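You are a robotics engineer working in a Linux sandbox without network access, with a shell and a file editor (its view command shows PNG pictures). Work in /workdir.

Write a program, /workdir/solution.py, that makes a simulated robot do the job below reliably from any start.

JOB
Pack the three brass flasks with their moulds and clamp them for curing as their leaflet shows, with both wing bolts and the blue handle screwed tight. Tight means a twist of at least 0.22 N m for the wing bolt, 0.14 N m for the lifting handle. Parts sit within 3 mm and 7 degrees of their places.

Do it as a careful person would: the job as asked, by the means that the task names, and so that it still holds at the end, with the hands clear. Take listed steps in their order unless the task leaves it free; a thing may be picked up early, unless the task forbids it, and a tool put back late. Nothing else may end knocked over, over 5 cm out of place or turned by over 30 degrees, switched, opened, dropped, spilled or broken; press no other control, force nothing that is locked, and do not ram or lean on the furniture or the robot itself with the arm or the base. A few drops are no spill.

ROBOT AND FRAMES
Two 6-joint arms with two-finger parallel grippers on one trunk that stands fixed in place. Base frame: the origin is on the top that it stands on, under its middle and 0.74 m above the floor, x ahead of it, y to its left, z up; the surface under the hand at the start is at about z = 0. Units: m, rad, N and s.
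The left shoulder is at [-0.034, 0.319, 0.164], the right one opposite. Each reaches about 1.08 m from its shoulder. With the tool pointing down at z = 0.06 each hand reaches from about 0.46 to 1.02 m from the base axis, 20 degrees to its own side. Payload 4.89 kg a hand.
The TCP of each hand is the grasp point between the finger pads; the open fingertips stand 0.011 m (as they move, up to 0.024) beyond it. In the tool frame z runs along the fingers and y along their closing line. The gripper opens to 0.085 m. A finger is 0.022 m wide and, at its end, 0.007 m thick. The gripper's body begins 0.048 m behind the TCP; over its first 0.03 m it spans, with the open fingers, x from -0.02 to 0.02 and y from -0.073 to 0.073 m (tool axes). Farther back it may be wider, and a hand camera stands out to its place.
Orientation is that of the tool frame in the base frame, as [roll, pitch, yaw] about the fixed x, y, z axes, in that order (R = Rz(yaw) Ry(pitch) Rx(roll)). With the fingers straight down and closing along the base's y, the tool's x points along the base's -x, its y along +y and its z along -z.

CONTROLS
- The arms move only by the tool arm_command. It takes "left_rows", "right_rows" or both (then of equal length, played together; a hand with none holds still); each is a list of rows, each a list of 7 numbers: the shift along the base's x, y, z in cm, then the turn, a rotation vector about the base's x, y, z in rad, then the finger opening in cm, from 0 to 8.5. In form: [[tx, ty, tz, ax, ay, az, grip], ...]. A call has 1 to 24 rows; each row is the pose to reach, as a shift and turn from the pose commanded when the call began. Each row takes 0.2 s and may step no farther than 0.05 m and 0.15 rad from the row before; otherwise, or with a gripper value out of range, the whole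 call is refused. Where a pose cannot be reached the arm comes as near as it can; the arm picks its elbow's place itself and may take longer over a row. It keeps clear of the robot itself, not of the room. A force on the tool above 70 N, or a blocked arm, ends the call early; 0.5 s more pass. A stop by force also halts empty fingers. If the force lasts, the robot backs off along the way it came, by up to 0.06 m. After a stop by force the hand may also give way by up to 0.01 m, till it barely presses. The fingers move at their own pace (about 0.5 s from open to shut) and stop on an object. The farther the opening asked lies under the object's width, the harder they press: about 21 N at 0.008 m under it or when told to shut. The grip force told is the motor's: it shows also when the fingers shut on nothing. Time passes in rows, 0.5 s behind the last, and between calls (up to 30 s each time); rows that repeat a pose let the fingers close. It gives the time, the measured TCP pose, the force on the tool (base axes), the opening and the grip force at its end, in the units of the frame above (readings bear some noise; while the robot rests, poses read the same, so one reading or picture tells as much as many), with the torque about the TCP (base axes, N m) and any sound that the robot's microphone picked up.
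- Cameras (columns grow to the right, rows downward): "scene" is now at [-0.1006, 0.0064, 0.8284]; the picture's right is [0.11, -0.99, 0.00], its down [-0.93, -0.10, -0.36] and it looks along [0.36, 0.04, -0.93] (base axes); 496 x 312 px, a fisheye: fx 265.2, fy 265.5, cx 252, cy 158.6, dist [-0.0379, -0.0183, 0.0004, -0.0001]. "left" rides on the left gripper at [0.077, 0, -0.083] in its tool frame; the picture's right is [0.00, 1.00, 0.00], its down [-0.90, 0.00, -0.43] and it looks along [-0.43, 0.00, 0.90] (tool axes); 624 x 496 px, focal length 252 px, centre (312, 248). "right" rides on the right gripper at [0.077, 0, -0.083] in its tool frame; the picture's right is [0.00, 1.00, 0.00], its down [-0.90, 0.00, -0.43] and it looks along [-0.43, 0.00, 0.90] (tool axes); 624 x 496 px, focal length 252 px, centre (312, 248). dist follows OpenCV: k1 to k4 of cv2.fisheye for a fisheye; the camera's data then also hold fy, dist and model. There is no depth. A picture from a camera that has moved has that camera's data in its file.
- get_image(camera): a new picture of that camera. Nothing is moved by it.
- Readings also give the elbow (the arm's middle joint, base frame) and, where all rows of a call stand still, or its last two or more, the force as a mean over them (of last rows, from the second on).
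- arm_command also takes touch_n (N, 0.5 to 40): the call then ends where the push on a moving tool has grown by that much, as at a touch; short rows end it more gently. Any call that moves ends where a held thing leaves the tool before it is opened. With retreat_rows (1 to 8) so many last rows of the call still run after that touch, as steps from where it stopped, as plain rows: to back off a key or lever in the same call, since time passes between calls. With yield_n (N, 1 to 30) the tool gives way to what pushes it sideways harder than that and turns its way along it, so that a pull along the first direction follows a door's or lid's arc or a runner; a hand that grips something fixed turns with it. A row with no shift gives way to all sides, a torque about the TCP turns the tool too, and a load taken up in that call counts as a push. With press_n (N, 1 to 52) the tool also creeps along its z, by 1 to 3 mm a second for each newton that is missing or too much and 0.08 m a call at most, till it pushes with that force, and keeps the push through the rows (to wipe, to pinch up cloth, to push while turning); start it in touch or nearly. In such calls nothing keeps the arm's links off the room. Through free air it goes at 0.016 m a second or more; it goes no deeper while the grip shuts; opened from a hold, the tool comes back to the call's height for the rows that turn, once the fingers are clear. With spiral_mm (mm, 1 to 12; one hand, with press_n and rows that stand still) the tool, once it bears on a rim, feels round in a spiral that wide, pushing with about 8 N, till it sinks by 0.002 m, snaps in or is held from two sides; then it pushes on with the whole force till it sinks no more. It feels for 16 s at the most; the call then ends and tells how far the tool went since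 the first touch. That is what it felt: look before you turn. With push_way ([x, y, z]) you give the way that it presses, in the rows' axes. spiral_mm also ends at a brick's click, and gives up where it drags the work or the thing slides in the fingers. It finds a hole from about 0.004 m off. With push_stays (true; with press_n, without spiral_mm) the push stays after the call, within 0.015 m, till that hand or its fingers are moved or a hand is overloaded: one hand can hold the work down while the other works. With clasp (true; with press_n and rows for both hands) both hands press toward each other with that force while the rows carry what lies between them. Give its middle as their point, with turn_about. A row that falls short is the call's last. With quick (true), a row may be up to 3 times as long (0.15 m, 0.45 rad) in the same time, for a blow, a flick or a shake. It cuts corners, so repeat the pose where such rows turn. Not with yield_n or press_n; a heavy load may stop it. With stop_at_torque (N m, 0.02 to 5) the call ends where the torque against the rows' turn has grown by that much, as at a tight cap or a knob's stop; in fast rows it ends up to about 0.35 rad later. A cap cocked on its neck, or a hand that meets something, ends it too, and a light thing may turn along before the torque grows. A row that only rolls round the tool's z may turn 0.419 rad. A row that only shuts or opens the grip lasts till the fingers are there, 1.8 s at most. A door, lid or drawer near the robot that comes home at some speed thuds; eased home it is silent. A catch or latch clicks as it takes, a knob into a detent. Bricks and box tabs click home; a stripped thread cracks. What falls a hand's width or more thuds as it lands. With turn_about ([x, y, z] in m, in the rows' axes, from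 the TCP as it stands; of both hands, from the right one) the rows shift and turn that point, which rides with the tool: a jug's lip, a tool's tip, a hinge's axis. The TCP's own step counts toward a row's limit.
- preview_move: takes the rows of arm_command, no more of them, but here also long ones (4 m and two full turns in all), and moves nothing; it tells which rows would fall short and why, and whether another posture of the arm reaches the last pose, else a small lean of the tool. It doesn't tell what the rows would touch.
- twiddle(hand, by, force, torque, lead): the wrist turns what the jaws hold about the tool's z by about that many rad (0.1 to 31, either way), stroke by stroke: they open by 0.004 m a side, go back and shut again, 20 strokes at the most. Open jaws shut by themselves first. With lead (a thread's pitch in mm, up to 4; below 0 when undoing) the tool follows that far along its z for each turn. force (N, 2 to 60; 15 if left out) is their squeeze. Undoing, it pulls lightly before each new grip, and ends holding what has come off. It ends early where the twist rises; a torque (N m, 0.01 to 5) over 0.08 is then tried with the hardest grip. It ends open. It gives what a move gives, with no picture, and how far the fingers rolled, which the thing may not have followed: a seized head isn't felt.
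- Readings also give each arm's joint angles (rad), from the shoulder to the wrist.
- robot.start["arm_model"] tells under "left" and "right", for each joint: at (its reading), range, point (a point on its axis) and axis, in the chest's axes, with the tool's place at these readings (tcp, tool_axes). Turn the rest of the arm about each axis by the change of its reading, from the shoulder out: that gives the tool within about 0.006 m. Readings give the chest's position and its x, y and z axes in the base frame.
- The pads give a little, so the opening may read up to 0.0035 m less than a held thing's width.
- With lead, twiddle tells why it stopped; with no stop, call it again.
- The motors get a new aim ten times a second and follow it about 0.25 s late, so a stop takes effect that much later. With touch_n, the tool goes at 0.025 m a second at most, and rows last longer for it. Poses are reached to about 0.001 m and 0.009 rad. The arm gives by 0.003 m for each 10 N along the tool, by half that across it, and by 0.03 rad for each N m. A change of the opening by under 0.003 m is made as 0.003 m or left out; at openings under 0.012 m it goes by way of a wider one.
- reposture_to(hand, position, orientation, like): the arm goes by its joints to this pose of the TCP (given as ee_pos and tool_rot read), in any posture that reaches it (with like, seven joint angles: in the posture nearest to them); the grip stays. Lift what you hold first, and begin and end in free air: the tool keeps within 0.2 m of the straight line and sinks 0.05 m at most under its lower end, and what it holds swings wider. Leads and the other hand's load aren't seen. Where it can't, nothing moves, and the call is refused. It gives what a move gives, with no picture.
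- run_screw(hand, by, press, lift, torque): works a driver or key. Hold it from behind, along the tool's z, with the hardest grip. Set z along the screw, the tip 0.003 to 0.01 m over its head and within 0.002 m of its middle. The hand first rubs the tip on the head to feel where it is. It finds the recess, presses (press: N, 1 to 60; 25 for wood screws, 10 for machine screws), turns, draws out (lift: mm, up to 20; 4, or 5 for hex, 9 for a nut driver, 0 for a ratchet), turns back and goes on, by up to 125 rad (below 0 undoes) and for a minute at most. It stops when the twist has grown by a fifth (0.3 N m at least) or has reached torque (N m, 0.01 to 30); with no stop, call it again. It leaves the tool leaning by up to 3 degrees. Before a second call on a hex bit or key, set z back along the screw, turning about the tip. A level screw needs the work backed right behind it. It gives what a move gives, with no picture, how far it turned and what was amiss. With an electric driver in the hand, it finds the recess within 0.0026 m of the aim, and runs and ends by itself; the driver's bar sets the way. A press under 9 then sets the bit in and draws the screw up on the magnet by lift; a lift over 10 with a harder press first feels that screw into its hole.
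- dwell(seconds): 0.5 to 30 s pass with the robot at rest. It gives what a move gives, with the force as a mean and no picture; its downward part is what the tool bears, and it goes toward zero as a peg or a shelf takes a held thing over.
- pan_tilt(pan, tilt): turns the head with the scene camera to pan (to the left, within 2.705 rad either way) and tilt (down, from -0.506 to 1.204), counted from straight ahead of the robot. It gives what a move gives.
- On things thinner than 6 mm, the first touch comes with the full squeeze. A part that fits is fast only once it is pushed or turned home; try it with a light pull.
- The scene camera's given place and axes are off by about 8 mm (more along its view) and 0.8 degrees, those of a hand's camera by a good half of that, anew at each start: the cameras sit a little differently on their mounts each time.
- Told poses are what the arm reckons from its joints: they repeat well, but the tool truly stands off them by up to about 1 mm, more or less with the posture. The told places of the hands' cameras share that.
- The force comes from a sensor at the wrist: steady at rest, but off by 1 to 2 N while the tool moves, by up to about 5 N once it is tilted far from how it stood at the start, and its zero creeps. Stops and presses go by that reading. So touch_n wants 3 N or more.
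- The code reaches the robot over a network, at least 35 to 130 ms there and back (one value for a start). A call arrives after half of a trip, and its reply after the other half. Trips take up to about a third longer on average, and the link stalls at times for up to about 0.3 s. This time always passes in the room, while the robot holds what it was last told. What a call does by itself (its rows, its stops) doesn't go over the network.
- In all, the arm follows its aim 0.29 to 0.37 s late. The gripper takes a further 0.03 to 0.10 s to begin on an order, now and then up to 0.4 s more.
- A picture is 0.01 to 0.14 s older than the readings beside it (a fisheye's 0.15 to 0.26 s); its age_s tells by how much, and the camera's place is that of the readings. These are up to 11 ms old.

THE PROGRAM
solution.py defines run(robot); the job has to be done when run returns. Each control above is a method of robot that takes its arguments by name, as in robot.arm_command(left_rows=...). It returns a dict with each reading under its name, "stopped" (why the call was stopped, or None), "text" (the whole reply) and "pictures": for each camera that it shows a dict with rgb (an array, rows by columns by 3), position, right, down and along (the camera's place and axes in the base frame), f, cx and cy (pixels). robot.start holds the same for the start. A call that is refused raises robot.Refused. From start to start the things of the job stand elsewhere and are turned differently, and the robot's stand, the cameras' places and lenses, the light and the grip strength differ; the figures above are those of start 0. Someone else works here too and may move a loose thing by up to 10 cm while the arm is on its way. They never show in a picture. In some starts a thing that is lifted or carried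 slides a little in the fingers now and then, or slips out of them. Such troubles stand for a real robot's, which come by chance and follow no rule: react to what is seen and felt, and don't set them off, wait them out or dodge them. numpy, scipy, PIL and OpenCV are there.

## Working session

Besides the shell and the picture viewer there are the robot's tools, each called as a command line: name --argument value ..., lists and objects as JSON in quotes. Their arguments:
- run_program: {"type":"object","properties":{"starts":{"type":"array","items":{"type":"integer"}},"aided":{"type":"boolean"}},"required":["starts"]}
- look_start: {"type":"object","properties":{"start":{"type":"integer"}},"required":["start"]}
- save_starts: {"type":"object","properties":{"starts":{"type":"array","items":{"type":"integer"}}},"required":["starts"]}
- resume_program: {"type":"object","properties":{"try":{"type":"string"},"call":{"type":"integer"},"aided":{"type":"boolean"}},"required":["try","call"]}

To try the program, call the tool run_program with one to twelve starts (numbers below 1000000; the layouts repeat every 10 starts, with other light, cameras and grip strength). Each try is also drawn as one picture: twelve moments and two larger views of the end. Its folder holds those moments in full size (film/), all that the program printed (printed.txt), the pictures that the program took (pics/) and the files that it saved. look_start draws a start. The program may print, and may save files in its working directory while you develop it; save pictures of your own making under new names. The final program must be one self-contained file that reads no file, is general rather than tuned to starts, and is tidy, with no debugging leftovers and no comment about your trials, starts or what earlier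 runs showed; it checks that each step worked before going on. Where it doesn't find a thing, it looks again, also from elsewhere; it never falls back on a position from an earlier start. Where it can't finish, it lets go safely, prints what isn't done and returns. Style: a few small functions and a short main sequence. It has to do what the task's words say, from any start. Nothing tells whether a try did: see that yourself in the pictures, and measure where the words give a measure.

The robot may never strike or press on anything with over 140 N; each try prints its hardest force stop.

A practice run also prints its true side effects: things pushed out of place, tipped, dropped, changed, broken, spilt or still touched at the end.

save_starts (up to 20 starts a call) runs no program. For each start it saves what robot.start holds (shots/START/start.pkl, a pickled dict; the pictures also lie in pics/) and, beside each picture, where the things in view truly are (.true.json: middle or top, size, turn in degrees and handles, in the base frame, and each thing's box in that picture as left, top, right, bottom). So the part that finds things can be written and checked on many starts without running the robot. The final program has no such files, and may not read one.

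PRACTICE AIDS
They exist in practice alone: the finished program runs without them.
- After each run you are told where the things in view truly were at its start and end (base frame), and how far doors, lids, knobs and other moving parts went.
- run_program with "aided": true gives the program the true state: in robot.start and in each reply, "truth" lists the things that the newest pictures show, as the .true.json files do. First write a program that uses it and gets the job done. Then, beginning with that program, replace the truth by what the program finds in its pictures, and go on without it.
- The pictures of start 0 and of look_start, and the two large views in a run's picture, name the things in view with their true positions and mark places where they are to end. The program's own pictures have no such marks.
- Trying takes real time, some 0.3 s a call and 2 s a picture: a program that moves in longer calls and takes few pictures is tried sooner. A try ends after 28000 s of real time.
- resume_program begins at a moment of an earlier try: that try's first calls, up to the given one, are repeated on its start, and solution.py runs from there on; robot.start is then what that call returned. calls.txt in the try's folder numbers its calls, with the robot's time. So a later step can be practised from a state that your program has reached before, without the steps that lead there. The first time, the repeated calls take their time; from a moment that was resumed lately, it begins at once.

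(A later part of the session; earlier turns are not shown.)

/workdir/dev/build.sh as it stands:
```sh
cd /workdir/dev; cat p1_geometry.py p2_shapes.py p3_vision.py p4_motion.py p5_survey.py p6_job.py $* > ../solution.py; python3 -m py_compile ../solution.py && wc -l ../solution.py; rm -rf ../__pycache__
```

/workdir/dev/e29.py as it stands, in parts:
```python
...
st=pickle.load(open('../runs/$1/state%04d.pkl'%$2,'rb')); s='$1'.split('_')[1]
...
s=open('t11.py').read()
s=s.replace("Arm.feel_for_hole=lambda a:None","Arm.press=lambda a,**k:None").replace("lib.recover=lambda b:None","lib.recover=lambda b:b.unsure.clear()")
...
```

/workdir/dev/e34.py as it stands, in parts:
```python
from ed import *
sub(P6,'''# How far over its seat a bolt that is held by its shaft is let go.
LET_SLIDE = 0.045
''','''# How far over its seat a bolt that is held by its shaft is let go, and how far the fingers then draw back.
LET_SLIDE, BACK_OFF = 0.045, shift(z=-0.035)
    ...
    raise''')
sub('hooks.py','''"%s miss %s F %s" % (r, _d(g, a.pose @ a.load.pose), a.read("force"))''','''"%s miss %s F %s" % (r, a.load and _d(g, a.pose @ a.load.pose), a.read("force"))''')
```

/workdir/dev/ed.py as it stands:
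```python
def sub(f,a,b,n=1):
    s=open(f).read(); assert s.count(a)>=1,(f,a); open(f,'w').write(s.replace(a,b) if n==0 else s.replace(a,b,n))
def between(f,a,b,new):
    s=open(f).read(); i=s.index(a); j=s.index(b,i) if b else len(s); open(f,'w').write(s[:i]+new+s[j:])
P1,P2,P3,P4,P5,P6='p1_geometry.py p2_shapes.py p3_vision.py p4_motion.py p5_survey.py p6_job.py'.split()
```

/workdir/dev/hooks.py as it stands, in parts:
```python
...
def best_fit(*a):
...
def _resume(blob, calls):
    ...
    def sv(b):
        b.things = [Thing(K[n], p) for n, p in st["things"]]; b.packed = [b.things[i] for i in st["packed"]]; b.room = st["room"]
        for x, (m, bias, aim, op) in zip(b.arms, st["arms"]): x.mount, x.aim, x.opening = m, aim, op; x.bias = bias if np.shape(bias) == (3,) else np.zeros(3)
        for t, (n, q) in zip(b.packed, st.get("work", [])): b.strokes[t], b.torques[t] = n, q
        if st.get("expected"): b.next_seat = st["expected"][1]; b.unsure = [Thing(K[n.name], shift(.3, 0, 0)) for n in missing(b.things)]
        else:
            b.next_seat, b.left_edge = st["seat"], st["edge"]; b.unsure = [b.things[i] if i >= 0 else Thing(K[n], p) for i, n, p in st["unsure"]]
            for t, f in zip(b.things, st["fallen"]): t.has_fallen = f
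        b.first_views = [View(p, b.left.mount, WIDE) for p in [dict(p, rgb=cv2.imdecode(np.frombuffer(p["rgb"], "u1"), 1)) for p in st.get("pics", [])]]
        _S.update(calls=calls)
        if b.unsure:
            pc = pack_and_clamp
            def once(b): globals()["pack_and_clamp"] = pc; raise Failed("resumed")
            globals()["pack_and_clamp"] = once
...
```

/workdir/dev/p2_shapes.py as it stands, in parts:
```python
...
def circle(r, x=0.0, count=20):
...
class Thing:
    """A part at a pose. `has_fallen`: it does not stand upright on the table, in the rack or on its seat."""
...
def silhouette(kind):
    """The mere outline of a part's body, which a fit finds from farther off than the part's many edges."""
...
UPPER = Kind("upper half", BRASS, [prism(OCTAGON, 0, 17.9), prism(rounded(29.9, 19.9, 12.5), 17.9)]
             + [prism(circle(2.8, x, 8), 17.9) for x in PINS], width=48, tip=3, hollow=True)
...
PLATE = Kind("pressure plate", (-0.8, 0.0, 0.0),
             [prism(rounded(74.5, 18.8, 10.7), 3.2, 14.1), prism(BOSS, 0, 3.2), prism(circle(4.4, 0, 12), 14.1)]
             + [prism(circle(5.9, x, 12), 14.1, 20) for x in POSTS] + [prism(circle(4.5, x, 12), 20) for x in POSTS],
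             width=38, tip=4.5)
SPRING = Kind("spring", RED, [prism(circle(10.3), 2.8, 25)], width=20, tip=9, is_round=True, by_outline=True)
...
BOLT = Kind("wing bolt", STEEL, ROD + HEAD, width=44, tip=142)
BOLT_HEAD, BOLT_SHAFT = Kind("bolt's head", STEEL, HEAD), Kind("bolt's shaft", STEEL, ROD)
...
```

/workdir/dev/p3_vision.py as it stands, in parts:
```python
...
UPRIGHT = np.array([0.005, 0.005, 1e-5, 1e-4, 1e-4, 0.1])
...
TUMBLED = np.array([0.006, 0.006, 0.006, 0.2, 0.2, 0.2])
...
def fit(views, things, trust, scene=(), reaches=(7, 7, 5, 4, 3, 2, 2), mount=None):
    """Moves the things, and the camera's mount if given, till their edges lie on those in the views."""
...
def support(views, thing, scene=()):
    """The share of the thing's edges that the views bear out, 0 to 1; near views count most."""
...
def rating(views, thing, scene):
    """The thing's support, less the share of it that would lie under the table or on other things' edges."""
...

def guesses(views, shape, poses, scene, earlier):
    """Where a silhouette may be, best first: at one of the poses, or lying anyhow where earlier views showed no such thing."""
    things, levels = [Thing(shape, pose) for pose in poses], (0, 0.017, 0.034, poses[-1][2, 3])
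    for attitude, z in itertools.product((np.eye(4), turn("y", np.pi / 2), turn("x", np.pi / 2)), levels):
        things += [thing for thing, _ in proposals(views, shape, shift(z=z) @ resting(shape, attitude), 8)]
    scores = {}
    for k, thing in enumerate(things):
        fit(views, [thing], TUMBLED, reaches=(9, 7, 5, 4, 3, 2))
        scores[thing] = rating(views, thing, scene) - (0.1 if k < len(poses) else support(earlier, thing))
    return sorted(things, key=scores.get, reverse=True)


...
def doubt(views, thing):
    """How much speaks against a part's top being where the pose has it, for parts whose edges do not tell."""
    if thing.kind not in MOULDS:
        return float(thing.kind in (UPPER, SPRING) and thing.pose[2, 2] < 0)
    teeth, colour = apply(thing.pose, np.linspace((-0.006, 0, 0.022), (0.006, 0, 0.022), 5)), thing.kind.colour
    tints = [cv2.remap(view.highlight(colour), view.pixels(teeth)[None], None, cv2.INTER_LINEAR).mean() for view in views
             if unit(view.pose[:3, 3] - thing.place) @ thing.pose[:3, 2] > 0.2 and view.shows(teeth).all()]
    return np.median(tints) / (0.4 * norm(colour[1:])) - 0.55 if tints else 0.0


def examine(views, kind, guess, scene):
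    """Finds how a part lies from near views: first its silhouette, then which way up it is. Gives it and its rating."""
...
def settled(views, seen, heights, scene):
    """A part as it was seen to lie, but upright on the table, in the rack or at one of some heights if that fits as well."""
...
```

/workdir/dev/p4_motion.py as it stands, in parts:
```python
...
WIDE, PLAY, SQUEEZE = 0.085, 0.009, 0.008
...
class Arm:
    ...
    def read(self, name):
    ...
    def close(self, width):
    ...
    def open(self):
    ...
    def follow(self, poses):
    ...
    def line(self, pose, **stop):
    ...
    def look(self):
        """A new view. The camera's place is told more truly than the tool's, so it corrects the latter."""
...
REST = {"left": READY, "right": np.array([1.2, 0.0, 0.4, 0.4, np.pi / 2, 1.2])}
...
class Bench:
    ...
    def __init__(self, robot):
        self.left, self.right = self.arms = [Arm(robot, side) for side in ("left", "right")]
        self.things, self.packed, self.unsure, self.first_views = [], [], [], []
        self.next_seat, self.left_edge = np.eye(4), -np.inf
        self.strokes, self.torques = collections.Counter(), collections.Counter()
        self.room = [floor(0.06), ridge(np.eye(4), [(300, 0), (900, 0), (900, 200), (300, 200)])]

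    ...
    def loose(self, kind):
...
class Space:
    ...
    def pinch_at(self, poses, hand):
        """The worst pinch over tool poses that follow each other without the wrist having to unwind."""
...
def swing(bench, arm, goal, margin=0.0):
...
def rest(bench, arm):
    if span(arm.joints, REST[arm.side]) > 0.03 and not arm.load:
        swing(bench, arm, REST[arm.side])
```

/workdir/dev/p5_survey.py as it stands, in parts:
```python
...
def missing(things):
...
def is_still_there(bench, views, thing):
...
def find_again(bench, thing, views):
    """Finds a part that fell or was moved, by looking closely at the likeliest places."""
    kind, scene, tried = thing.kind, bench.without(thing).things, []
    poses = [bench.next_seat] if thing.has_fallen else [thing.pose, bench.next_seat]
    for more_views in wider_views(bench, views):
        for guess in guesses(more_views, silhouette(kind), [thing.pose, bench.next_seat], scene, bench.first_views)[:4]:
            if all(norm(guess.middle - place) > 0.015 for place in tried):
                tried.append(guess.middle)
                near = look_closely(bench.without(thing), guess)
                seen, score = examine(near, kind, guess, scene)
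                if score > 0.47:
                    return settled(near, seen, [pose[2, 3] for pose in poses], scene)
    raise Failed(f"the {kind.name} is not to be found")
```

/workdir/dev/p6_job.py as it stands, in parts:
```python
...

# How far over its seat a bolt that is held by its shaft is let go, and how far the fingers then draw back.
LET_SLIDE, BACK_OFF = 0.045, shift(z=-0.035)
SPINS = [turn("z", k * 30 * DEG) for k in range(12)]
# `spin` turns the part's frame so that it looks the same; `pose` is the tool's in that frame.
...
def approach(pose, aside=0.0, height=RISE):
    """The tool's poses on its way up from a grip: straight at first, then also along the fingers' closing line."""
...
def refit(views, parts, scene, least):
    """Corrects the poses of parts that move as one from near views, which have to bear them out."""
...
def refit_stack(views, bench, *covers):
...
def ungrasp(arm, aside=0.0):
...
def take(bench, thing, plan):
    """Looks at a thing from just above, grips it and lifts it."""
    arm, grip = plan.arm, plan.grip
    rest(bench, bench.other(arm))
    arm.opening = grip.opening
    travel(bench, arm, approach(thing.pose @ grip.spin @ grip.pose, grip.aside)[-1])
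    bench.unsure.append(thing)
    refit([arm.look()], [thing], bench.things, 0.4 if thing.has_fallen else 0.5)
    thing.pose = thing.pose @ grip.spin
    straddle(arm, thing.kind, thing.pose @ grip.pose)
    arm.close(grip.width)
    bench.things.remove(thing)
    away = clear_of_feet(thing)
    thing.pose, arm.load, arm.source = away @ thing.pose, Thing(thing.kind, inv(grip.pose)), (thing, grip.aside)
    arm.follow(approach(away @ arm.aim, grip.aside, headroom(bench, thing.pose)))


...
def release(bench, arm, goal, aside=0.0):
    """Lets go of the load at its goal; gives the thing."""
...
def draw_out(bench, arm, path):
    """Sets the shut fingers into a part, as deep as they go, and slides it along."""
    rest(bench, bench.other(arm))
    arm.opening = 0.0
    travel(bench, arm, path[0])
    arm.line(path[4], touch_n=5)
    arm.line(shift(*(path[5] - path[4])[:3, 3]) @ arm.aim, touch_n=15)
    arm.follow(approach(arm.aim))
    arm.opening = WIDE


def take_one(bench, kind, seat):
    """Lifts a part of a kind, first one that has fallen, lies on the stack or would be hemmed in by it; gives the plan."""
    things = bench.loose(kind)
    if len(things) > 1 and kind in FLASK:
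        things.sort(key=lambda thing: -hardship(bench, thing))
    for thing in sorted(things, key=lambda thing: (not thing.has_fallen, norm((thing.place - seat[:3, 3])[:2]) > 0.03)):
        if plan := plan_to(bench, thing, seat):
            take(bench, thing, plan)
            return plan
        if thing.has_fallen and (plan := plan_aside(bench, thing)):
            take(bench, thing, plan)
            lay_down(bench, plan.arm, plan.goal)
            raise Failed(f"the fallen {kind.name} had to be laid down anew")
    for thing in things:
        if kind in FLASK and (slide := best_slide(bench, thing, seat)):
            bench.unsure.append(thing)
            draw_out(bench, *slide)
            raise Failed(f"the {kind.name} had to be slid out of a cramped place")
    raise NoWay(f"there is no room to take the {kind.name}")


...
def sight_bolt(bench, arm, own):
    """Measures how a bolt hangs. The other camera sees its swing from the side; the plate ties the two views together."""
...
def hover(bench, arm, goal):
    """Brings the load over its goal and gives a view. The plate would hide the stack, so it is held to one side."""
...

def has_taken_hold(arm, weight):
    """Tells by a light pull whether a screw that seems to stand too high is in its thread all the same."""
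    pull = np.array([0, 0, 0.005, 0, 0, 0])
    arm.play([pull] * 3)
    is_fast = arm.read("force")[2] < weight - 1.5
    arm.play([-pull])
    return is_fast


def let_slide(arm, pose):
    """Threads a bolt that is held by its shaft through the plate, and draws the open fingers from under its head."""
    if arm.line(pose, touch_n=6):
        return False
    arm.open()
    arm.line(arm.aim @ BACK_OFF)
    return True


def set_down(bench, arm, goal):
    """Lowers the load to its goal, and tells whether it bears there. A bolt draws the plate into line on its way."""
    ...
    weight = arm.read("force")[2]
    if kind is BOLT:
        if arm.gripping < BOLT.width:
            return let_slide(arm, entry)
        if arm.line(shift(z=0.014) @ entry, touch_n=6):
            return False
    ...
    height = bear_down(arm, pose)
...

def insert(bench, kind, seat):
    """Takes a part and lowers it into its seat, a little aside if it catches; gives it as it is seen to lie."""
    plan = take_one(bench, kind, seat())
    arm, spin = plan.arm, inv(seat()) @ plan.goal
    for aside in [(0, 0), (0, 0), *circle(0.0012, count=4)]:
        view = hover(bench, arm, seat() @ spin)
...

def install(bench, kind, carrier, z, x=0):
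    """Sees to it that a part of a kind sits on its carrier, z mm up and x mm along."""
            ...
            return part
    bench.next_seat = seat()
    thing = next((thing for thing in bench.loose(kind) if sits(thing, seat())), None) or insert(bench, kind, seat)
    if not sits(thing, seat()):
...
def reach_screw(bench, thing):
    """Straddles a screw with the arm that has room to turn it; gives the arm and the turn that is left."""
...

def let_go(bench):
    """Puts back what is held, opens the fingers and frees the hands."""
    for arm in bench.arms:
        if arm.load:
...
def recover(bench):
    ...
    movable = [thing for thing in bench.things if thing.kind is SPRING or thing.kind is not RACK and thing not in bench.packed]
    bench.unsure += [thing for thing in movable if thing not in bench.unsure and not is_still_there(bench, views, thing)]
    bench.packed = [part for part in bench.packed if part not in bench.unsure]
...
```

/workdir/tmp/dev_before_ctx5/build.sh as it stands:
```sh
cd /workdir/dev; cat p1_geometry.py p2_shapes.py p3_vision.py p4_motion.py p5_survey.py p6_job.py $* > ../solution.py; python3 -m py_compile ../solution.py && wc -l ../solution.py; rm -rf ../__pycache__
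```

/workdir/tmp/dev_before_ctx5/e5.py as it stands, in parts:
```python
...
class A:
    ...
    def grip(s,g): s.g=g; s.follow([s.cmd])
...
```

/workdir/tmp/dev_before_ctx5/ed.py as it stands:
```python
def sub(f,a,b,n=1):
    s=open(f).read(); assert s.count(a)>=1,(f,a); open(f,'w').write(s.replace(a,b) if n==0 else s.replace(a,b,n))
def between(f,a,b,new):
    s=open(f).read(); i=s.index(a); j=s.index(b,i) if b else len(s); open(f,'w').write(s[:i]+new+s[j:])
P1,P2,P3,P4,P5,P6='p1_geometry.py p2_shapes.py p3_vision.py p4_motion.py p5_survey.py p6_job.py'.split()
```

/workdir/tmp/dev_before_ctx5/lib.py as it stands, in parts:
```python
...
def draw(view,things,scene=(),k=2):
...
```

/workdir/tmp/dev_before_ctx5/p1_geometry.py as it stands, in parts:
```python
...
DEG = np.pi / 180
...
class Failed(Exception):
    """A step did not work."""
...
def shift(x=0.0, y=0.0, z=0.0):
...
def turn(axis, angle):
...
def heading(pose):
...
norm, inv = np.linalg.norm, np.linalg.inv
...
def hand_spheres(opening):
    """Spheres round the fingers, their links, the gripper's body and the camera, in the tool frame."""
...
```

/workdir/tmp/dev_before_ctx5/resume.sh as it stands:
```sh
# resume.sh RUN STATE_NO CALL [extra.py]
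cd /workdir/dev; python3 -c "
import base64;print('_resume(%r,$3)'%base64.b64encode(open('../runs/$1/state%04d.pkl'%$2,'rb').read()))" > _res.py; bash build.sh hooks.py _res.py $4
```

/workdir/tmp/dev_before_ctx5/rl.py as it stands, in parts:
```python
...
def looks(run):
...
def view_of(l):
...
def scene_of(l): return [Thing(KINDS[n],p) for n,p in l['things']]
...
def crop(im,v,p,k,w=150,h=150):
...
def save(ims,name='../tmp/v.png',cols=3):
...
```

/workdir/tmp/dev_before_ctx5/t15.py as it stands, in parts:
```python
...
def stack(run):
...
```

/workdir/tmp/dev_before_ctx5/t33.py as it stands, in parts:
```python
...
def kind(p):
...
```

View /workdir/tmp/v.png

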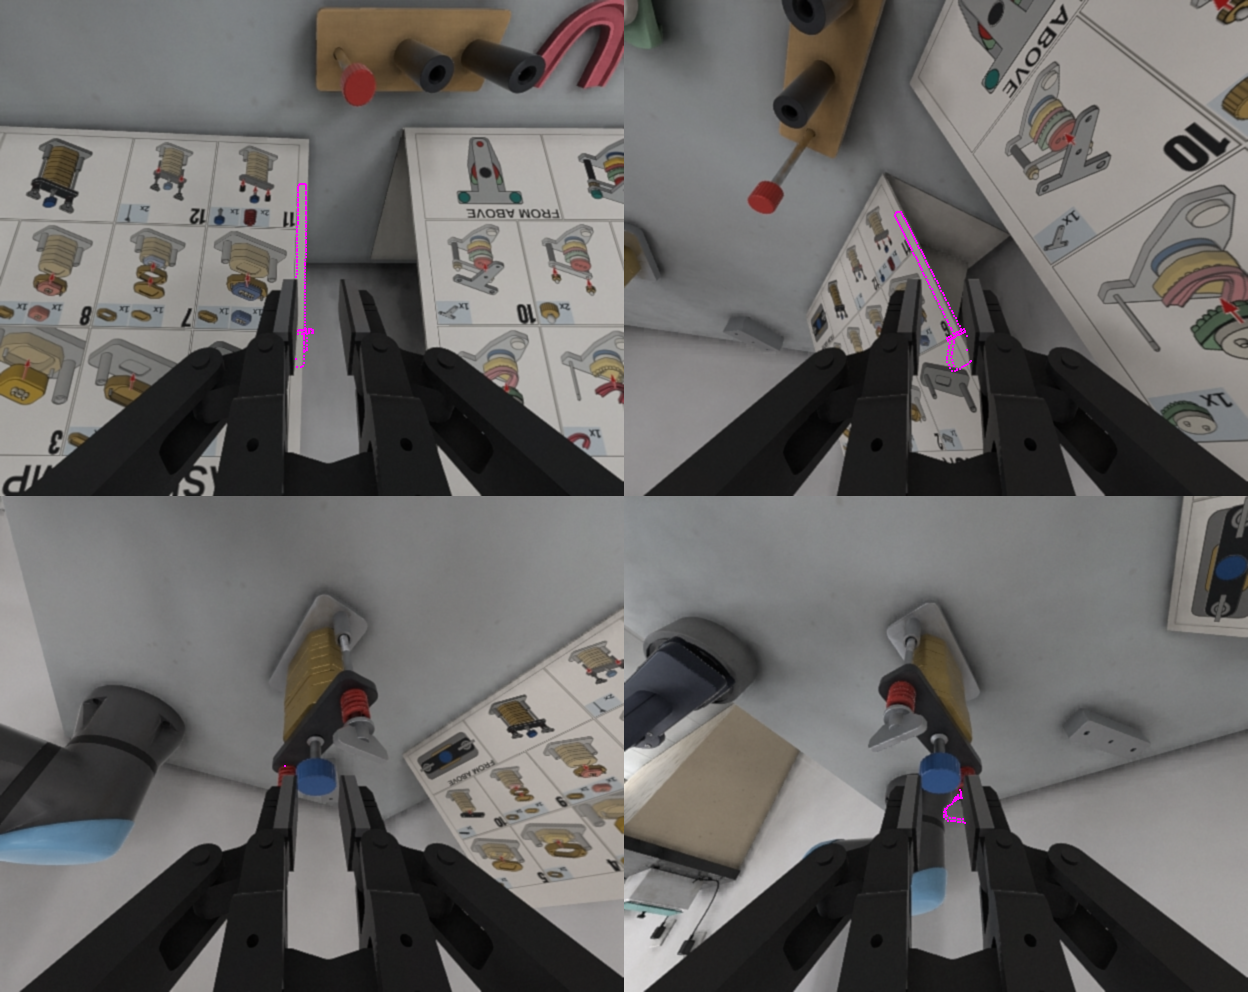

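```bash
cd /workdir/dev; cat > e35.py <<'E'
from ed import *
between(P6,'def let_slide(arm, pose):','def set_down(','''def is_held_by_shaft(arm):
    return arm.load.kind is BOLT and arm.gripping < BOLT.width


''')
sub(P6,'''    if kind is BOLT:
        if arm.gripping < BOLT.width:
            return let_slide(arm, entry)
        if arm.line''','''    if is_held_by_shaft(arm):
        return not arm.line(entry, touch_n=6)
    if kind is BOLT:
        if arm.line''')
sub(P6,'''def has_taken_hold(arm, weight):
    """Tells by a light pull whether a screw that seems to stand too high is in its thread all the same."""''','''def sight(bench, arm, goal):
    """Brings the load over its goal, and measures both it and the stack."""
    view, load = hover(bench, arm, goal), arm.load
    if load.kind is BOLT:
        with contextlib.suppress(NoWay):
            sight_bolt(bench, arm, view)
    else:
        (sight_spring if load.kind is SPRING else sight_load)(view, load)
    refit_stack([view], bench, Thing(load.kind, view.tool @ load.pose))


def has_taken_hold(arm, weight):
    """Tells by a light pull whether a screw is in its thread."""''')
between(P6,'def insert(bench, kind, seat):','def install(','''def leave(bench, arm, goal):
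    """Lets go of the load on the stack; gives it as it is seen to lie."""
    thing, views = release(bench, arm, goal), [arm.look()]
    if thing.kind is not PLATE:
        refit_stack(views, bench, thing)
    refit(views, [thing], bench.things, 0.4)
    return thing


def let_slide(bench, arm, seat):
    """Lets a bolt that is threaded through the plate slide down. Unless it takes hold, it is put in anew by its wings."""
    arm.open()
    arm.line(arm.aim @ BACK_OFF)
    bolt = release(bench, arm, seat())
    arm, _ = reach_screw(bench, bolt)
    weight = arm.read("force")[2]
    arm.close(BOLT.width)
    is_fast = has_taken_hold(arm, weight)
    ungrasp(arm)
    bolt.pose = shift(z=0 if is_fast else 0.004) @ bolt.pose
    return bolt if is_fast else insert(bench, BOLT, seat)


def insert(bench, kind, seat):
    """Takes a part and lowers it into its seat, a little aside if it catches; gives it as it lies there."""
    plan = take_one(bench, kind, seat())
    arm, spin, bench.next_seat = plan.arm, inv(seat()) @ plan.goal, shift(*seat()[:3, 3]) @ turn("z", heading(plan.goal))
    for aside in [(0, 0), (0, 0), *circle(0.0012, count=4)]:
        sight(bench, arm, seat() @ spin)
        above = arm.aim
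        if set_down(bench, arm, seat() @ spin @ shift(*aside)):
            return let_slide(bench, arm, seat) if is_held_by_shaft(arm) else leave(bench, arm, seat() @ spin)
        arm.line(shift(z=above[2, 3] - arm.aim[2, 3]) @ arm.aim)
    raise Failed(f"the {kind.name} does not go into its place")


''')
sub(P6,"    bench.next_seat = seat()\n","")
sub(P6,"bench.unsure.append(thing)","bench.unsure.add(thing)",0)
sub(P6,"    bench.unsure += [thing for thing in movable if thing not in bench.unsure and not is_still_there(bench, views, thing)]","    bench.unsure |= {thing for thing in movable if not is_still_there(bench, views, thing)}")
sub(P6,"    arm.follow(approach(arm.aim))\n    arm.opening = WIDE\n","    arm.follow(approach(arm.aim))\n")
sub(P6,"    let_go(bench)\n    views = views_from","    let_go(bench)\n    rest(bench, bench.left)\n    views = views_from")
sub(P4,"self.things, self.packed, self.unsure, self.first_views = [], [], [], []","self.things, self.packed, self.unsure, self.first_views = [], [], set(), []")
sub(P4,"        swing(bench, arm, REST[arm.side])","        swing(bench, arm, REST[arm.side])\n        arm.opening = WIDE")
between(P3,'def guesses(','    for attitude, z in','''def guesses(views, kind, poses, scene, earlier):
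    """Where a part may be, best first: at one of the poses, or lying anyhow where earlier views showed no such thing."""
    shape, levels = silhouette(kind), (0, 0.017, 0.034, poses[-1][2, 3])
    expected = [Thing(model, pose) for pose in poses for model in (kind, shape)]
    things = expected.copy()
''')
sub(P3,"    for k, thing in enumerate(things):\n        fit(views, [thing], TUMBLED","    for thing in things:\n        fit(views, [thing], TUMBLED")
sub(P3,"(0.1 if k < len(poses) else","(0.1 if thing in expected else")
sub(P5,"guesses(more_views, silhouette(kind), [","guesses(more_views, kind, [")
sub(P5,'''                if score > 0.47:
                    return settled(near, seen, [pose[2, 3] for pose in poses], scene)
''','''                seen = settled(near, seen, [pose[2, 3] for pose in poses], scene)
                if score > 0.47 and not (seen.has_fallen and support(bench.first_views, seen) > 0.35):
                    return seen
''')
sub('hooks.py','b.unsure = [Thing(K[n.name], shift(.3, 0, 0)) for n in missing(b.things)]','b.unsure = {Thing(K[n.name], shift(.3, 0, 0)) for n in missing(b.things)}')
sub('hooks.py','b.unsure = [b.things[i] if i >= 0 else Thing(K[n], p) for i, n, p in st["unsure"]]','b.unsure = {b.things[i] if i >= 0 else Thing(K[n], p) for i, n, p in st["unsure"]}')
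E
python3 e35.py; cat > t76.py <<'E'
from t60 import *
import glob
res={}
for f in glob.glob('../tmp/f*.pkl'):
    try: res.update(pickle.load(open(f,'rb'))[1])
    except Exception as e: print(f,e)
last=None
for (run,call),(k,pose,sc) in sorted(res.items()):
    if run!=last: L=looks(run); last=run; first=[view_of(dict(L[k],mount=L[call]['mount'])) for k in sorted(L)[:6]]
    t=Thing(KINDS[k],pose); print(run,k,'%.2f tilt %.0f'%(support(first,t),np.arccos(np.clip(pose[2,2],-1,1))/DEG))
E
python3 t76.py | sort -k4 | awk '{print}' | sort -t'.' -k2 -r | head -20
```

```text
032_start32 blue mould 0.38 tilt 20
032_start31 pressure plate 0.36 tilt 16
032_start31 blue mould 0.34 tilt 159
032_start31 wing bolt 0.31 tilt 93
032_start31 pink mould 0.31 tilt 89
032_start35 blue mould 0.31 tilt 79
032_start31 handle 0.30 tilt 179
032_start35 lid 0.27 tilt 166
032_start35 pink mould 0.26 tilt 97
032_start37 blue mould 0.25 tilt 90
032_start32 lower half 0.25 tilt 10
032_start35 wing bolt 0.24 tilt 86
032_start34 yellow mould 0.24 tilt 176
032_start37 handle 0.23 tilt 73
032_start33 lid 0.22 tilt 26
032_start35 handle 0.22 tilt 179
032_start34 lid 0.22 tilt 179
032_start37 wing bolt 0.21 tilt 96
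032_start33 wing bolt 0.21 tilt 86
032_start34 handle 0.21 tilt 100
```

```bash
cd /workdir/dev; cat > e36.py <<'E'
from ed import *
sub(P6,'''    arm, spin, bench.next_seat = plan.arm, inv(seat()) @ plan.goal, shift(*seat()[:3, 3]) @ turn("z", heading(plan.goal))
''','''    arm, spin = plan.arm, inv(seat()) @ plan.goal
''')
sub(P6,"    thing = next((thing for thing in bench.loose(kind) if sits","    bench.next_seat = seat()\n    thing = next((thing for thing in bench.loose(kind) if sits")
sub(P5,"if score > 0.47 and not (seen.has_fallen and support(bench.first_views, seen) > 0.35):","if score > 0.47 and (not seen.has_fallen or score > support(bench.first_views, seen) + 0.13):")
E
python3 e36.py; bash resume.sh 035_start14 666 665
```

```text
1851 ../solution.py
```

resume_program --try "035_start14" --call 665 --aided true

```text
start 14: the program crashed; ended at 1402 s after 31 calls; force stops 0; side effects: none; picture: runs/037_start14/film.png
truly, at the start (base frame, m): flask clamp base middle [0.258, -0.157, 0.031], turned -91.0 degrees; lower flask half middle [0.161, -0.101, 0.015], turned -90.0 degrees; bridge mould middle [0.439, 0.028, 0.013], turned -80.0 degrees; upper flask half middle [0.185, -0.312, 0.009], turned -84.0 degrees; flask lid middle [0.261, -0.456, 0.006], turned -97.0 degrees; lower flask half middle [0.253, 0.006, 0.015], turned -88.0 degrees; bridge mould middle [0.409, 0.109, 0.013], turned -89.0 degrees; upper flask half middle [0.334, -0.312, 0.009], turned -91.0 degrees; flask lid middle [0.345, -0.451, 0.006], turned -92.0 degrees; lower flask half middle [0.365, 0.004, 0.015], turned -99.0 degrees; bridge mould middle [0.168, 0.08, 0.013], turned -96.0 degrees; upper flask half middle [0.46, -0.119, 0.009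], turned -88.0 degrees; flask lid middle [0.483, -0.229, 0.006], turned -90.0 degrees; pressure plate middle [0.384, -0.153, 0.01], turned -96.0 degrees; clamp spring middle [0.446, -0.035, 0.013], turned -92.0 degrees; clamp spring middle [0.462, 0.133, 0.013], turned -78.0 degrees
truly, at the end (base frame, m): flask clamp base middle [0.258, -0.157, 0.031], turned -91.0 degrees; lower flask half middle [0.26, -0.159, 0.112], turned -92.0 degrees; upper flask half middle [0.258, -0.158, 0.039], turned -91.0 degrees; flask lid middle [0.259, -0.157, 0.051], turned -91.0 degrees; lower flask half middle [0.259, -0.158, 0.026], turned -91.0 degrees; upper flask half middle [0.261, -0.158, 0.125], turned -92.0 degrees; flask lid middle [0.259, -0.158, 0.094], turned -92.0 degrees; lower flask half middle [0.258, -0.158, 0.069], turned -92.0 degrees; upper flask half middle [0.258, -0.158, 0.082], turned -92.0 degrees; flask lid middle [0.26, -0.157, 0.137], turned -91.0 degrees; pressure plate middle [0.259, -0.157, 0.151], turned -91.0 degrees; clamp spring middle [0.258, -0.216, 0.168], turned -99.0 degrees; clamp spring middle [0.259, -0.096, 0.168], turned -80.0 degrees; wing bolt middle [0.259, -0.097, 0.135], turned -1.0 degrees; wing bolt middle [0.256, -0.217, 0.139], turned 108.0 degrees; lifting handle middle [0.259, -0.157, 0.177], turned -49.0 degrees
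Traceback (most recent call last):
  File "solution.py", line 1839, in run
    try: _run(_Robot(robot))
         ~~~~^^^^^^^^^^^^^^^
  File "solution.py", line 1731, in run
    persist(bench)
    ~~~~~~~^^^^^^^
  File "solution.py", line 1713, in persist
    return pack_and_clamp(bench)
  File "solution.py", line 1699, in pack_and_clamp
    first, second = [install(bench, BOLT, base, 58, x) for x in POSTS]
                     ~~~~~~~^^^^^^^^^^^^^^^^^^^^^^^^^^
  File "solution.py", line 1511, in install
    thing = next((thing for thing in bench.loose(kind) if sits(thing, seat())), None) or insert(bench, kind, seat)
                                                                                         ~~~~~~^^^^^^^^^^^^^^^^^^^
  File "solution.py", line 1770, in g
    try: r = f(*a, **k)
             ~^^^^^^^^^
  File "solution.py", line 1499, in insert
    return let_slide(bench, arm, seat) if is_held_by_shaft(arm) else leave(bench, arm, seat() @ spin)
           ~~~~~~~~~^^^^^^^^^^^^^^^^^^
  File "solution.py", line 1488, in let_slide
    return bolt if is_fast else insert(bench, BOLT, seat)
                                ~~~~~~^^^^^^^^^^^^^^^^^^^
  File "solution.py", line 1770, in g
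    try: r = f(*a, **k)
             ~^^^^^^^^^
  File "solution.py", line 1493, in insert
    plan = take_one(bench, kind, seat())
  File "solution.py", line 1333, in take_one
    if plan := plan_to(bench, thing, seat):
               ~~~~~~~^^^^^^^^^^^^^^^^^^^^
  File "solution.py", line 1179, in plan_to
    return best_plan(bench, thing, [seat @ spin for spin in symmetries(thing.kind)], extra)
  File "solution.py", line 1168, in best_plan
    way_out = [end[0] @ BACK_OFF] * thing.has_fallen + end
              ~~~~~~~~~~~~~~~~~~~~^~~~~~~~~~~~~~~~~~
TypeError: can't multiply sequence by non-int of type 'numpy.bool'
```

```bash
cd /workdir/dev; cat ../runs/037_start14/log.txt | head -12 | cut -c1-200; python3 - <<'E'
from ed import *
sub(P6,"way_out = [end[0] @ BACK_OFF] * thing.has_fallen + end","way_out = [end[0] @ BACK_OFF, *end] if thing.has_fallen else end")
E
bash resume.sh 035_start14 666 665
```

```text
 665    0.0 tighten handle 0.22 
 665    0.0 == wing bolt
 667 1348.4 refit 0.4 wing bolt+0 s 0.64 moved [ 0.4  0.4 -0.1] err [0.2 0.4 0.7] yaw -8.7 tilt 87
 671 1354.9 take wing bolt left cost 2.1 tilt 24 aside 0 w 0.0075 g 40.8
 680 1376.5 refit 0.3 pressure plate+3 s 0.56 moved [-0.6  1.3 -0. ] err [-1.2  1.3 -0.8] yaw 0.2 tilt 0
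 680 1376.5 sight_bolt left s 0.28 change [ 1.3 -0.  -0.3  0.1 -0.6  0. ] other right err [-1.2  0.6  0.8] yaw -25.7 tilt 0
 680 1376.5 refit 0.3 pressure plate+3 s 0.53 moved [-0.2  0.4  0.1] err [-1.4  1.7 -0.8] yaw 0.3 tilt 0
 682 1382.0 set_down left True miss [-0.6  1.5 -0.1  0.   0.1 -0.2] F [-2.4  3.1 -2.1]
 688 1389.8 find_screw wing bolt s 0.40 moved [ -0.1  -0.7 122.8] err [-0.1 -0.5 -3.9] yaw 13.8 tilt 6
 694 1399.4 has_taken_hold left -0.3 False
 696 1402.0 == wing bolt
 696 1402.0 Traceback (most recent call last):
1851 ../solution.py
```

resume_program --try "035_start14" --call 665 --aided true

```text
start 14: the program ran to its end; ended at 1820 s after 211 calls; force stops 0; side effects: none; picture: runs/038_start14/film.png
truly, at the start (base frame, m): flask clamp base middle [0.258, -0.157, 0.031], turned -91.0 degrees; lower flask half middle [0.161, -0.101, 0.015], turned -90.0 degrees; bridge mould middle [0.439, 0.028, 0.013], turned -80.0 degrees; upper flask half middle [0.185, -0.312, 0.009], turned -84.0 degrees; flask lid middle [0.261, -0.456, 0.006], turned -97.0 degrees; lower flask half middle [0.253, 0.006, 0.015], turned -88.0 degrees; bridge mould middle [0.409, 0.109, 0.013], turned -89.0 degrees; upper flask half middle [0.334, -0.312, 0.009], turned -91.0 degrees; flask lid middle [0.345, -0.451, 0.006], turned -92.0 degrees; lower flask half middle [0.365, 0.004, 0.015], turned -99.0 degrees; bridge mould middle [0.168, 0.08, 0.013], turned -96.0 degrees; upper flask half middle [0.46, -0.119, 0.009], turned -88.0 degrees; flask lid middle [0.483, -0.229, 0.006], turned -90.0 degrees; pressure plate middle [0.384, -0.153, 0.01], turned -96.0 degrees; clamp spring middle [0.446, -0.035, 0.013], turned -92.0 degrees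; clamp spring middle [0.462, 0.133, 0.013], turned -78.0 degrees
truly, at the end (base frame, m): flask clamp base middle [0.258, -0.157, 0.031], turned -91.0 degrees; lower flask half middle [0.26, -0.159, 0.112], turned -92.0 degrees; upper flask half middle [0.258, -0.158, 0.039], turned -91.0 degrees; flask lid middle [0.259, -0.157, 0.051], turned -91.0 degrees; lower flask half middle [0.259, -0.158, 0.026], turned -91.0 degrees; upper flask half middle [0.261, -0.158, 0.125], turned -92.0 degrees; flask lid middle [0.259, -0.158, 0.094], turned -92.0 degrees; lower flask half middle [0.258, -0.158, 0.069], turned -92.0 degrees; upper flask half middle [0.258, -0.158, 0.082], turned -92.0 degrees; flask lid middle [0.26, -0.157, 0.137], turned -91.0 degrees; pressure plate middle [0.259, -0.156, 0.151], turned -91.0 degrees; clamp spring middle [0.258, -0.216, 0.168], turned -101.0 degrees; clamp spring middle [0.26, -0.096, 0.168], turned -80.0 degrees; wing bolt middle [0.259, -0.097, 0.135], turned -1.0 degrees; wing bolt middle [0.257, -0.217, 0.139], turned 102.0 degrees; lifting handle middle [0.259, -0.156, 0.177], turned -50.0 degrees
Looking again: the left hand does not hold its part.
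Looking again: there is no room to take the wing bolt.
Looking again: there is no room to take the wing bolt.
Looking again: there is no room to take the wing bolt.
Looking again: there is no room to take the wing bolt.
Looking again: there is no room to take the wing bolt.
Looking again: there is no room to take the wing bolt.
Looking again: there is no room to take the wing bolt.
Stopped: too many mishaps in one step. Not in place: wing bolt. In place but not tight: wing bolt.
```

```bash
cd /workdir; head -30 runs/038_start14/log.txt | cut -c1-220; cd dev; python3 - <<'E'
from rl import *
L=looks('038_start14'); ks=list(L); print(ks[:30])
for k in ks[:8]:
    print(k,[(t['centre'],t['tilt'],t['yaw'],t['foot_top_z']) for t in L[k]['truth'] if 'wing' in t['name']])
ims=[]
for k in ks[3:7]:
    l=L[k]; v=view_of(l); T=scene_of(l); ims.append(crop(draw(v,[t for t in T if t.kind is BOLT],T,2),v,[.258,-.217,.19],2,300,250))
save(ims,cols=2)
E
```

```text
 665    0.0 tighten handle 0.22 
 665    0.0 == wing bolt
 667 1348.5 refit 0.4 wing bolt+0 s 0.66 moved [ 0.4  0.4 -0.1] err [0.2 0.4 0.7] yaw -8.9 tilt 87
 671 1355.0 take wing bolt left cost 2.1 tilt 23 aside 0 w 0.0075 g 41.0
 680 1375.2 refit 0.3 pressure plate+3 s 0.49 moved [-0.9  1.7  0.2] err [-1.4  1.7 -0.8] yaw 0.4 tilt 0
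 680 1375.2 sight_bolt left s 0.29 change [-11.7   1.2  -2.    0.7   5.5  -0. ] other right err [-5.3  0.3 -1.8] yaw -27.0 tilt 1
 680 1375.2 refit 0.3 pressure plate+3 s 0.48 moved [-0.   0.1  0.1] err [-1.4  1.8 -0.8] yaw 0.5 tilt 0
 682 1379.1 set_down left False miss [ 0.1  1.2 49.5  0.  -0.   0.4] F [-2.4  3.5  0.1]
 691 1393.8 refit 0.3 pressure plate+3 s 0.70 moved [ 0.2 -1.4 -0.7] err [-1.2  0.4 -0.8] yaw -0.2 tilt 0
 691 1393.8 sight_bolt left s 0.23 change [14.  -0.5  0.1 -0.1 -6.4  0.1] other right err [ 0.1  0.5 -2.8] yaw -24.8 tilt 7
 691 1393.8 refit 0.3 pressure plate+3 s 0.71 moved [-0.  0. -0.] err [-1.3  0.4 -0.8] yaw -0.2 tilt 0
 693 1399.3 set_down left True miss [-0.6  0.4 -0.2  0.1 -0.1  0. ] F [-2.4  3.7 -2.4]
 699 1407.1 find_screw wing bolt s 0.42 moved [ -0.2  -1.  134.6] err [-1.3 -0.8 -3.9] yaw 28.5 tilt 6
 703 1413.7    play failed: the left hand does not hold its part miss [ 0.3 -0.3 -0.3 -0.3 -0.  -0. ] F [ 0.2  0.1 -0.7] at [ 257.1 -218.2  221.8] q [1.07, 0.42, 1.39, 1.81, 1.57, -1.31] 
 703 1413.7 insert  wing bolt  FAILED the left hand does not hold its part
 703 1413.7 == recover
 726 1454.7 refit 0.3 pressure plate+3 s 0.61 moved [ 0.5  0.2 -0.1] err [-0.5 -0.3 -0.8] yaw -0.4 tilt 0
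 736 1498.4 examine wing bolt wing bolt 4 views 0.49 at [ 253.2 -218.9   77.7] tilt 177 
 736 1498.4 find_again wing bolt from [ 256.7 -217.8   58. ] to [ 255.5 -216.9  142.7] tilt 177 fallen True 
 736 1498.4 recover [('wing ', [255.0, -217.0, 143.0], 177)]
 736 1498.4 tighten handle 0.22 
 736 1498.4 == wing bolt
 736 1498.4 insert  wing bolt  FAILED there is no room to take the wing bolt
 736 1498.4 == recover
 761 1565.8 refit 0.3 pressure plate+3 s 0.60 moved [ 0.2  0.  -0.1] err [-0.4 -0.3 -0.8] yaw -0.3 tilt 0
 761 1565.8 recover [('wing ', [255.0, -217.0, 143.0], 177)]
 761 1565.8 tighten handle 0.22 
 761 1565.8 == wing bolt
 761 1565.8 insert  wing bolt  FAILED there is no room to take the wing bolt
 761 1565.8 == recover
[667, 674, 677, 686, 689, 699, 709, 711, 713, 715, 717, 719, 721, 724, 726, 729, 731, 733, 736, 743, 745, 747, 749, 751, 754, 756, 759, 761, 768, 770]
667 [([0.259, -0.097, 0.135], 0, -1.0, [0.058, 0.212]), ([0.419, -0.205, 0.008], 87, 0.0, [-0.016, 0.033])]
674 [([0.259, -0.097, 0.135], 0, -1.0, [0.058, 0.212]), ([0.259, -0.217, 0.278], 1, 116.0, [0.201, 0.355])]
677 [([0.259, -0.097, 0.135], 0, -1.0, [0.058, 0.212]), ([0.258, -0.217, 0.278], 1, 116.0, [0.201, 0.355])]
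686 [([0.259, -0.097, 0.135], 0, -1.0, [0.058, 0.212]), ([0.262, -0.218, 0.281], 7, 115.0, [0.202, 0.36])]
689 [([0.259, -0.097, 0.135], 0, -1.0, [0.058, 0.212]), ([0.262, -0.218, 0.281], 7, 114.0, [0.202, 0.36])]
699 [([0.259, -0.097, 0.135], 0, -1.0, [0.058, 0.212]), ([0.258, -0.217, 0.139], 6, 105.0, [0.06, 0.217])]
709 [([0.259, -0.097, 0.135], 0, -1.0, [0.058, 0.212]), ([0.257, -0.217, 0.139], 4, 102.0, [0.06, 0.217])]
711 [([0.259, -0.097, 0.135], 0, -1.0, [0.058, 0.212]), ([0.257, -0.217, 0.139], 4, 102.0, [0.06, 0.217])]
```

View /workdir/tmp/v.png

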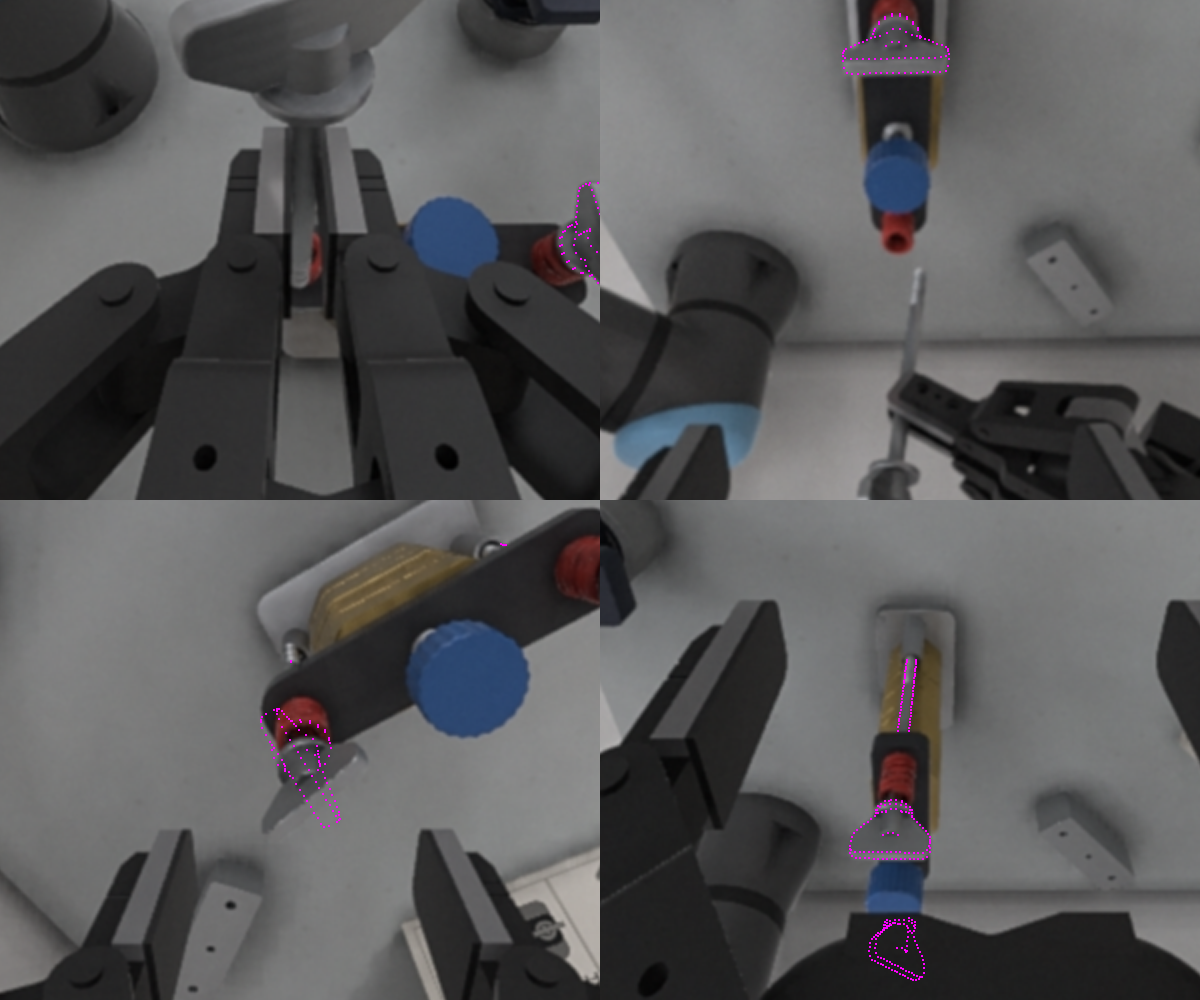

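```bash
cd /workdir/dev; cat > e37.py <<'E'
from ed import *
sub(P6,'''# How far over its seat a bolt that is held by its shaft is let go, and how far the fingers then draw back.
LET_SLIDE, BACK_OFF = 0.045, shift(z=-0.035)
''','''# How far over its seat a bolt that is held by its shaft is let go.
LET_SLIDE = 0.045
''')
sub(P6,'''                    way_out = [end[0] @ BACK_OFF, *end] if thing.has_fallen else end
                    total += after.pinch_at(way_out, hand_spheres(grip.width + PLAY)) if total < best.cost else 0
''','''                    total += after.pinch_at(end, hand_spheres(max(grip.width, kind.width) + PLAY)) if total < best.cost else 0
''')
sub(P6,'''    arm.open()
    arm.line(arm.aim @ BACK_OFF)
''','''    arm.opening = BOLT.width + PLAY
''')
sub(P3,"return float(thing.kind in (UPPER, SPRING) and thing.pose[2, 2] < 0)","return float(thing.pose[2, 2] < {UPPER: 0, SPRING: 0, BOLT: -0.7}.get(thing.kind, -np.inf))")
E
python3 e37.py; cat > t77.py <<'E'
from rl import *
L=looks('038_start14')
near=[view_of(L[k]) for k in (729,731,733,736)]
V=[view_of(L[k]) for k in (709,711,713,715,717,719,721,724,726)]
L0=looks('031_start14'); first=[view_of(dict(L0[k],mount=L[726]['mount'])) for k in list(L0)[:6]]
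T=scene_of(L[726]); bolt=T[-1]; scene=T[:-1]
G=guesses(V,BOLT,[bolt.pose,bolt.pose],scene,first)
for g in G[:3]: print(g.kind is BOLT,g.middle,rating(V,g,scene),support(first,g))
for g in (G[0],Thing(BOLT,bolt.pose),Thing(silhouette(BOLT),bolt.pose)):
    seen,sc=examine(near,BOLT,g,scene); s=settled(near,seen,[.058],scene); print(' ex',sc,seen.place,heading(seen.pose)/DEG,np.arccos(seen.pose[2,2])/DEG,s.has_fallen,s.place)
for run,k in (('038_start14',699),('037_start14',688)):
  v=view_of(looks(run)[k])
  for z in (.058,.062):
    print(z,[ '%.0f:%.2f'%(heading(t.pose)/DEG%180,s) for t,s in [best_fit([v],BOLT_HEAD,[shift(.257,-.217,z)@turn('z',y*DEG)],UPRIGHT,[]) for y in range(0,180,15)]])
save([crop(draw(v,[seen],scene,2),v,seen.middle,2,300,300) for v in near],cols=2)
E
python3 t77.py
```

```text
True [ 0.2565 -0.2185  0.1216] 0.2938810243393949 0.19357682678349378
True [ 0.2565 -0.2185  0.1216] 0.2938810243393949 0.19357682678349378
False [ 0.2257 -0.156   0.0129] 0.5465524702696911 0.36713393421340607
 ex 0.33185647600337614 [ 0.2598 -0.2205  0.0196] 60.69697034041456 6.410174359233587 False [ 0.2553 -0.217   0.0196]
 ex 0.3106296070591439 [ 0.2768 -0.2089  0.0676] 128.9237458450097 18.88124667957397 True [ 0.2768 -0.2089  0.0676]
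 ex 0.6016371532546674 [ 0.2522 -0.2199  0.0622] -167.93178520504114 3.891590478064849 True [ 0.2522 -0.2199  0.0622]
0.058 ['3:0.29', '21:0.32', '29:0.40', '43:0.39', '59:0.41', '76:0.38', '86:0.32', '98:0.36', '122:0.23', '145:0.23', '157:0.25', '168:0.31']
0.062 ['3:0.23', '18:0.35', '29:0.37', '43:0.41', '59:0.43', '76:0.37', '88:0.34', '96:0.38', '116:0.29', '141:0.26', '154:0.24', '170:0.31']
0.058 ['180:0.33', '12:0.31', '32:0.39', '43:0.38', '61:0.42', '76:0.34', '91:0.31', '101:0.32', '120:0.28', '134:0.21', '157:0.27', '174:0.36']
0.062 ['2:0.35', '18:0.39', '33:0.32', '43:0.36', '60:0.40', '77:0.32', '96:0.29', '101:0.31', '110:0.25', '134:0.25', '161:0.25', '174:0.32']
```

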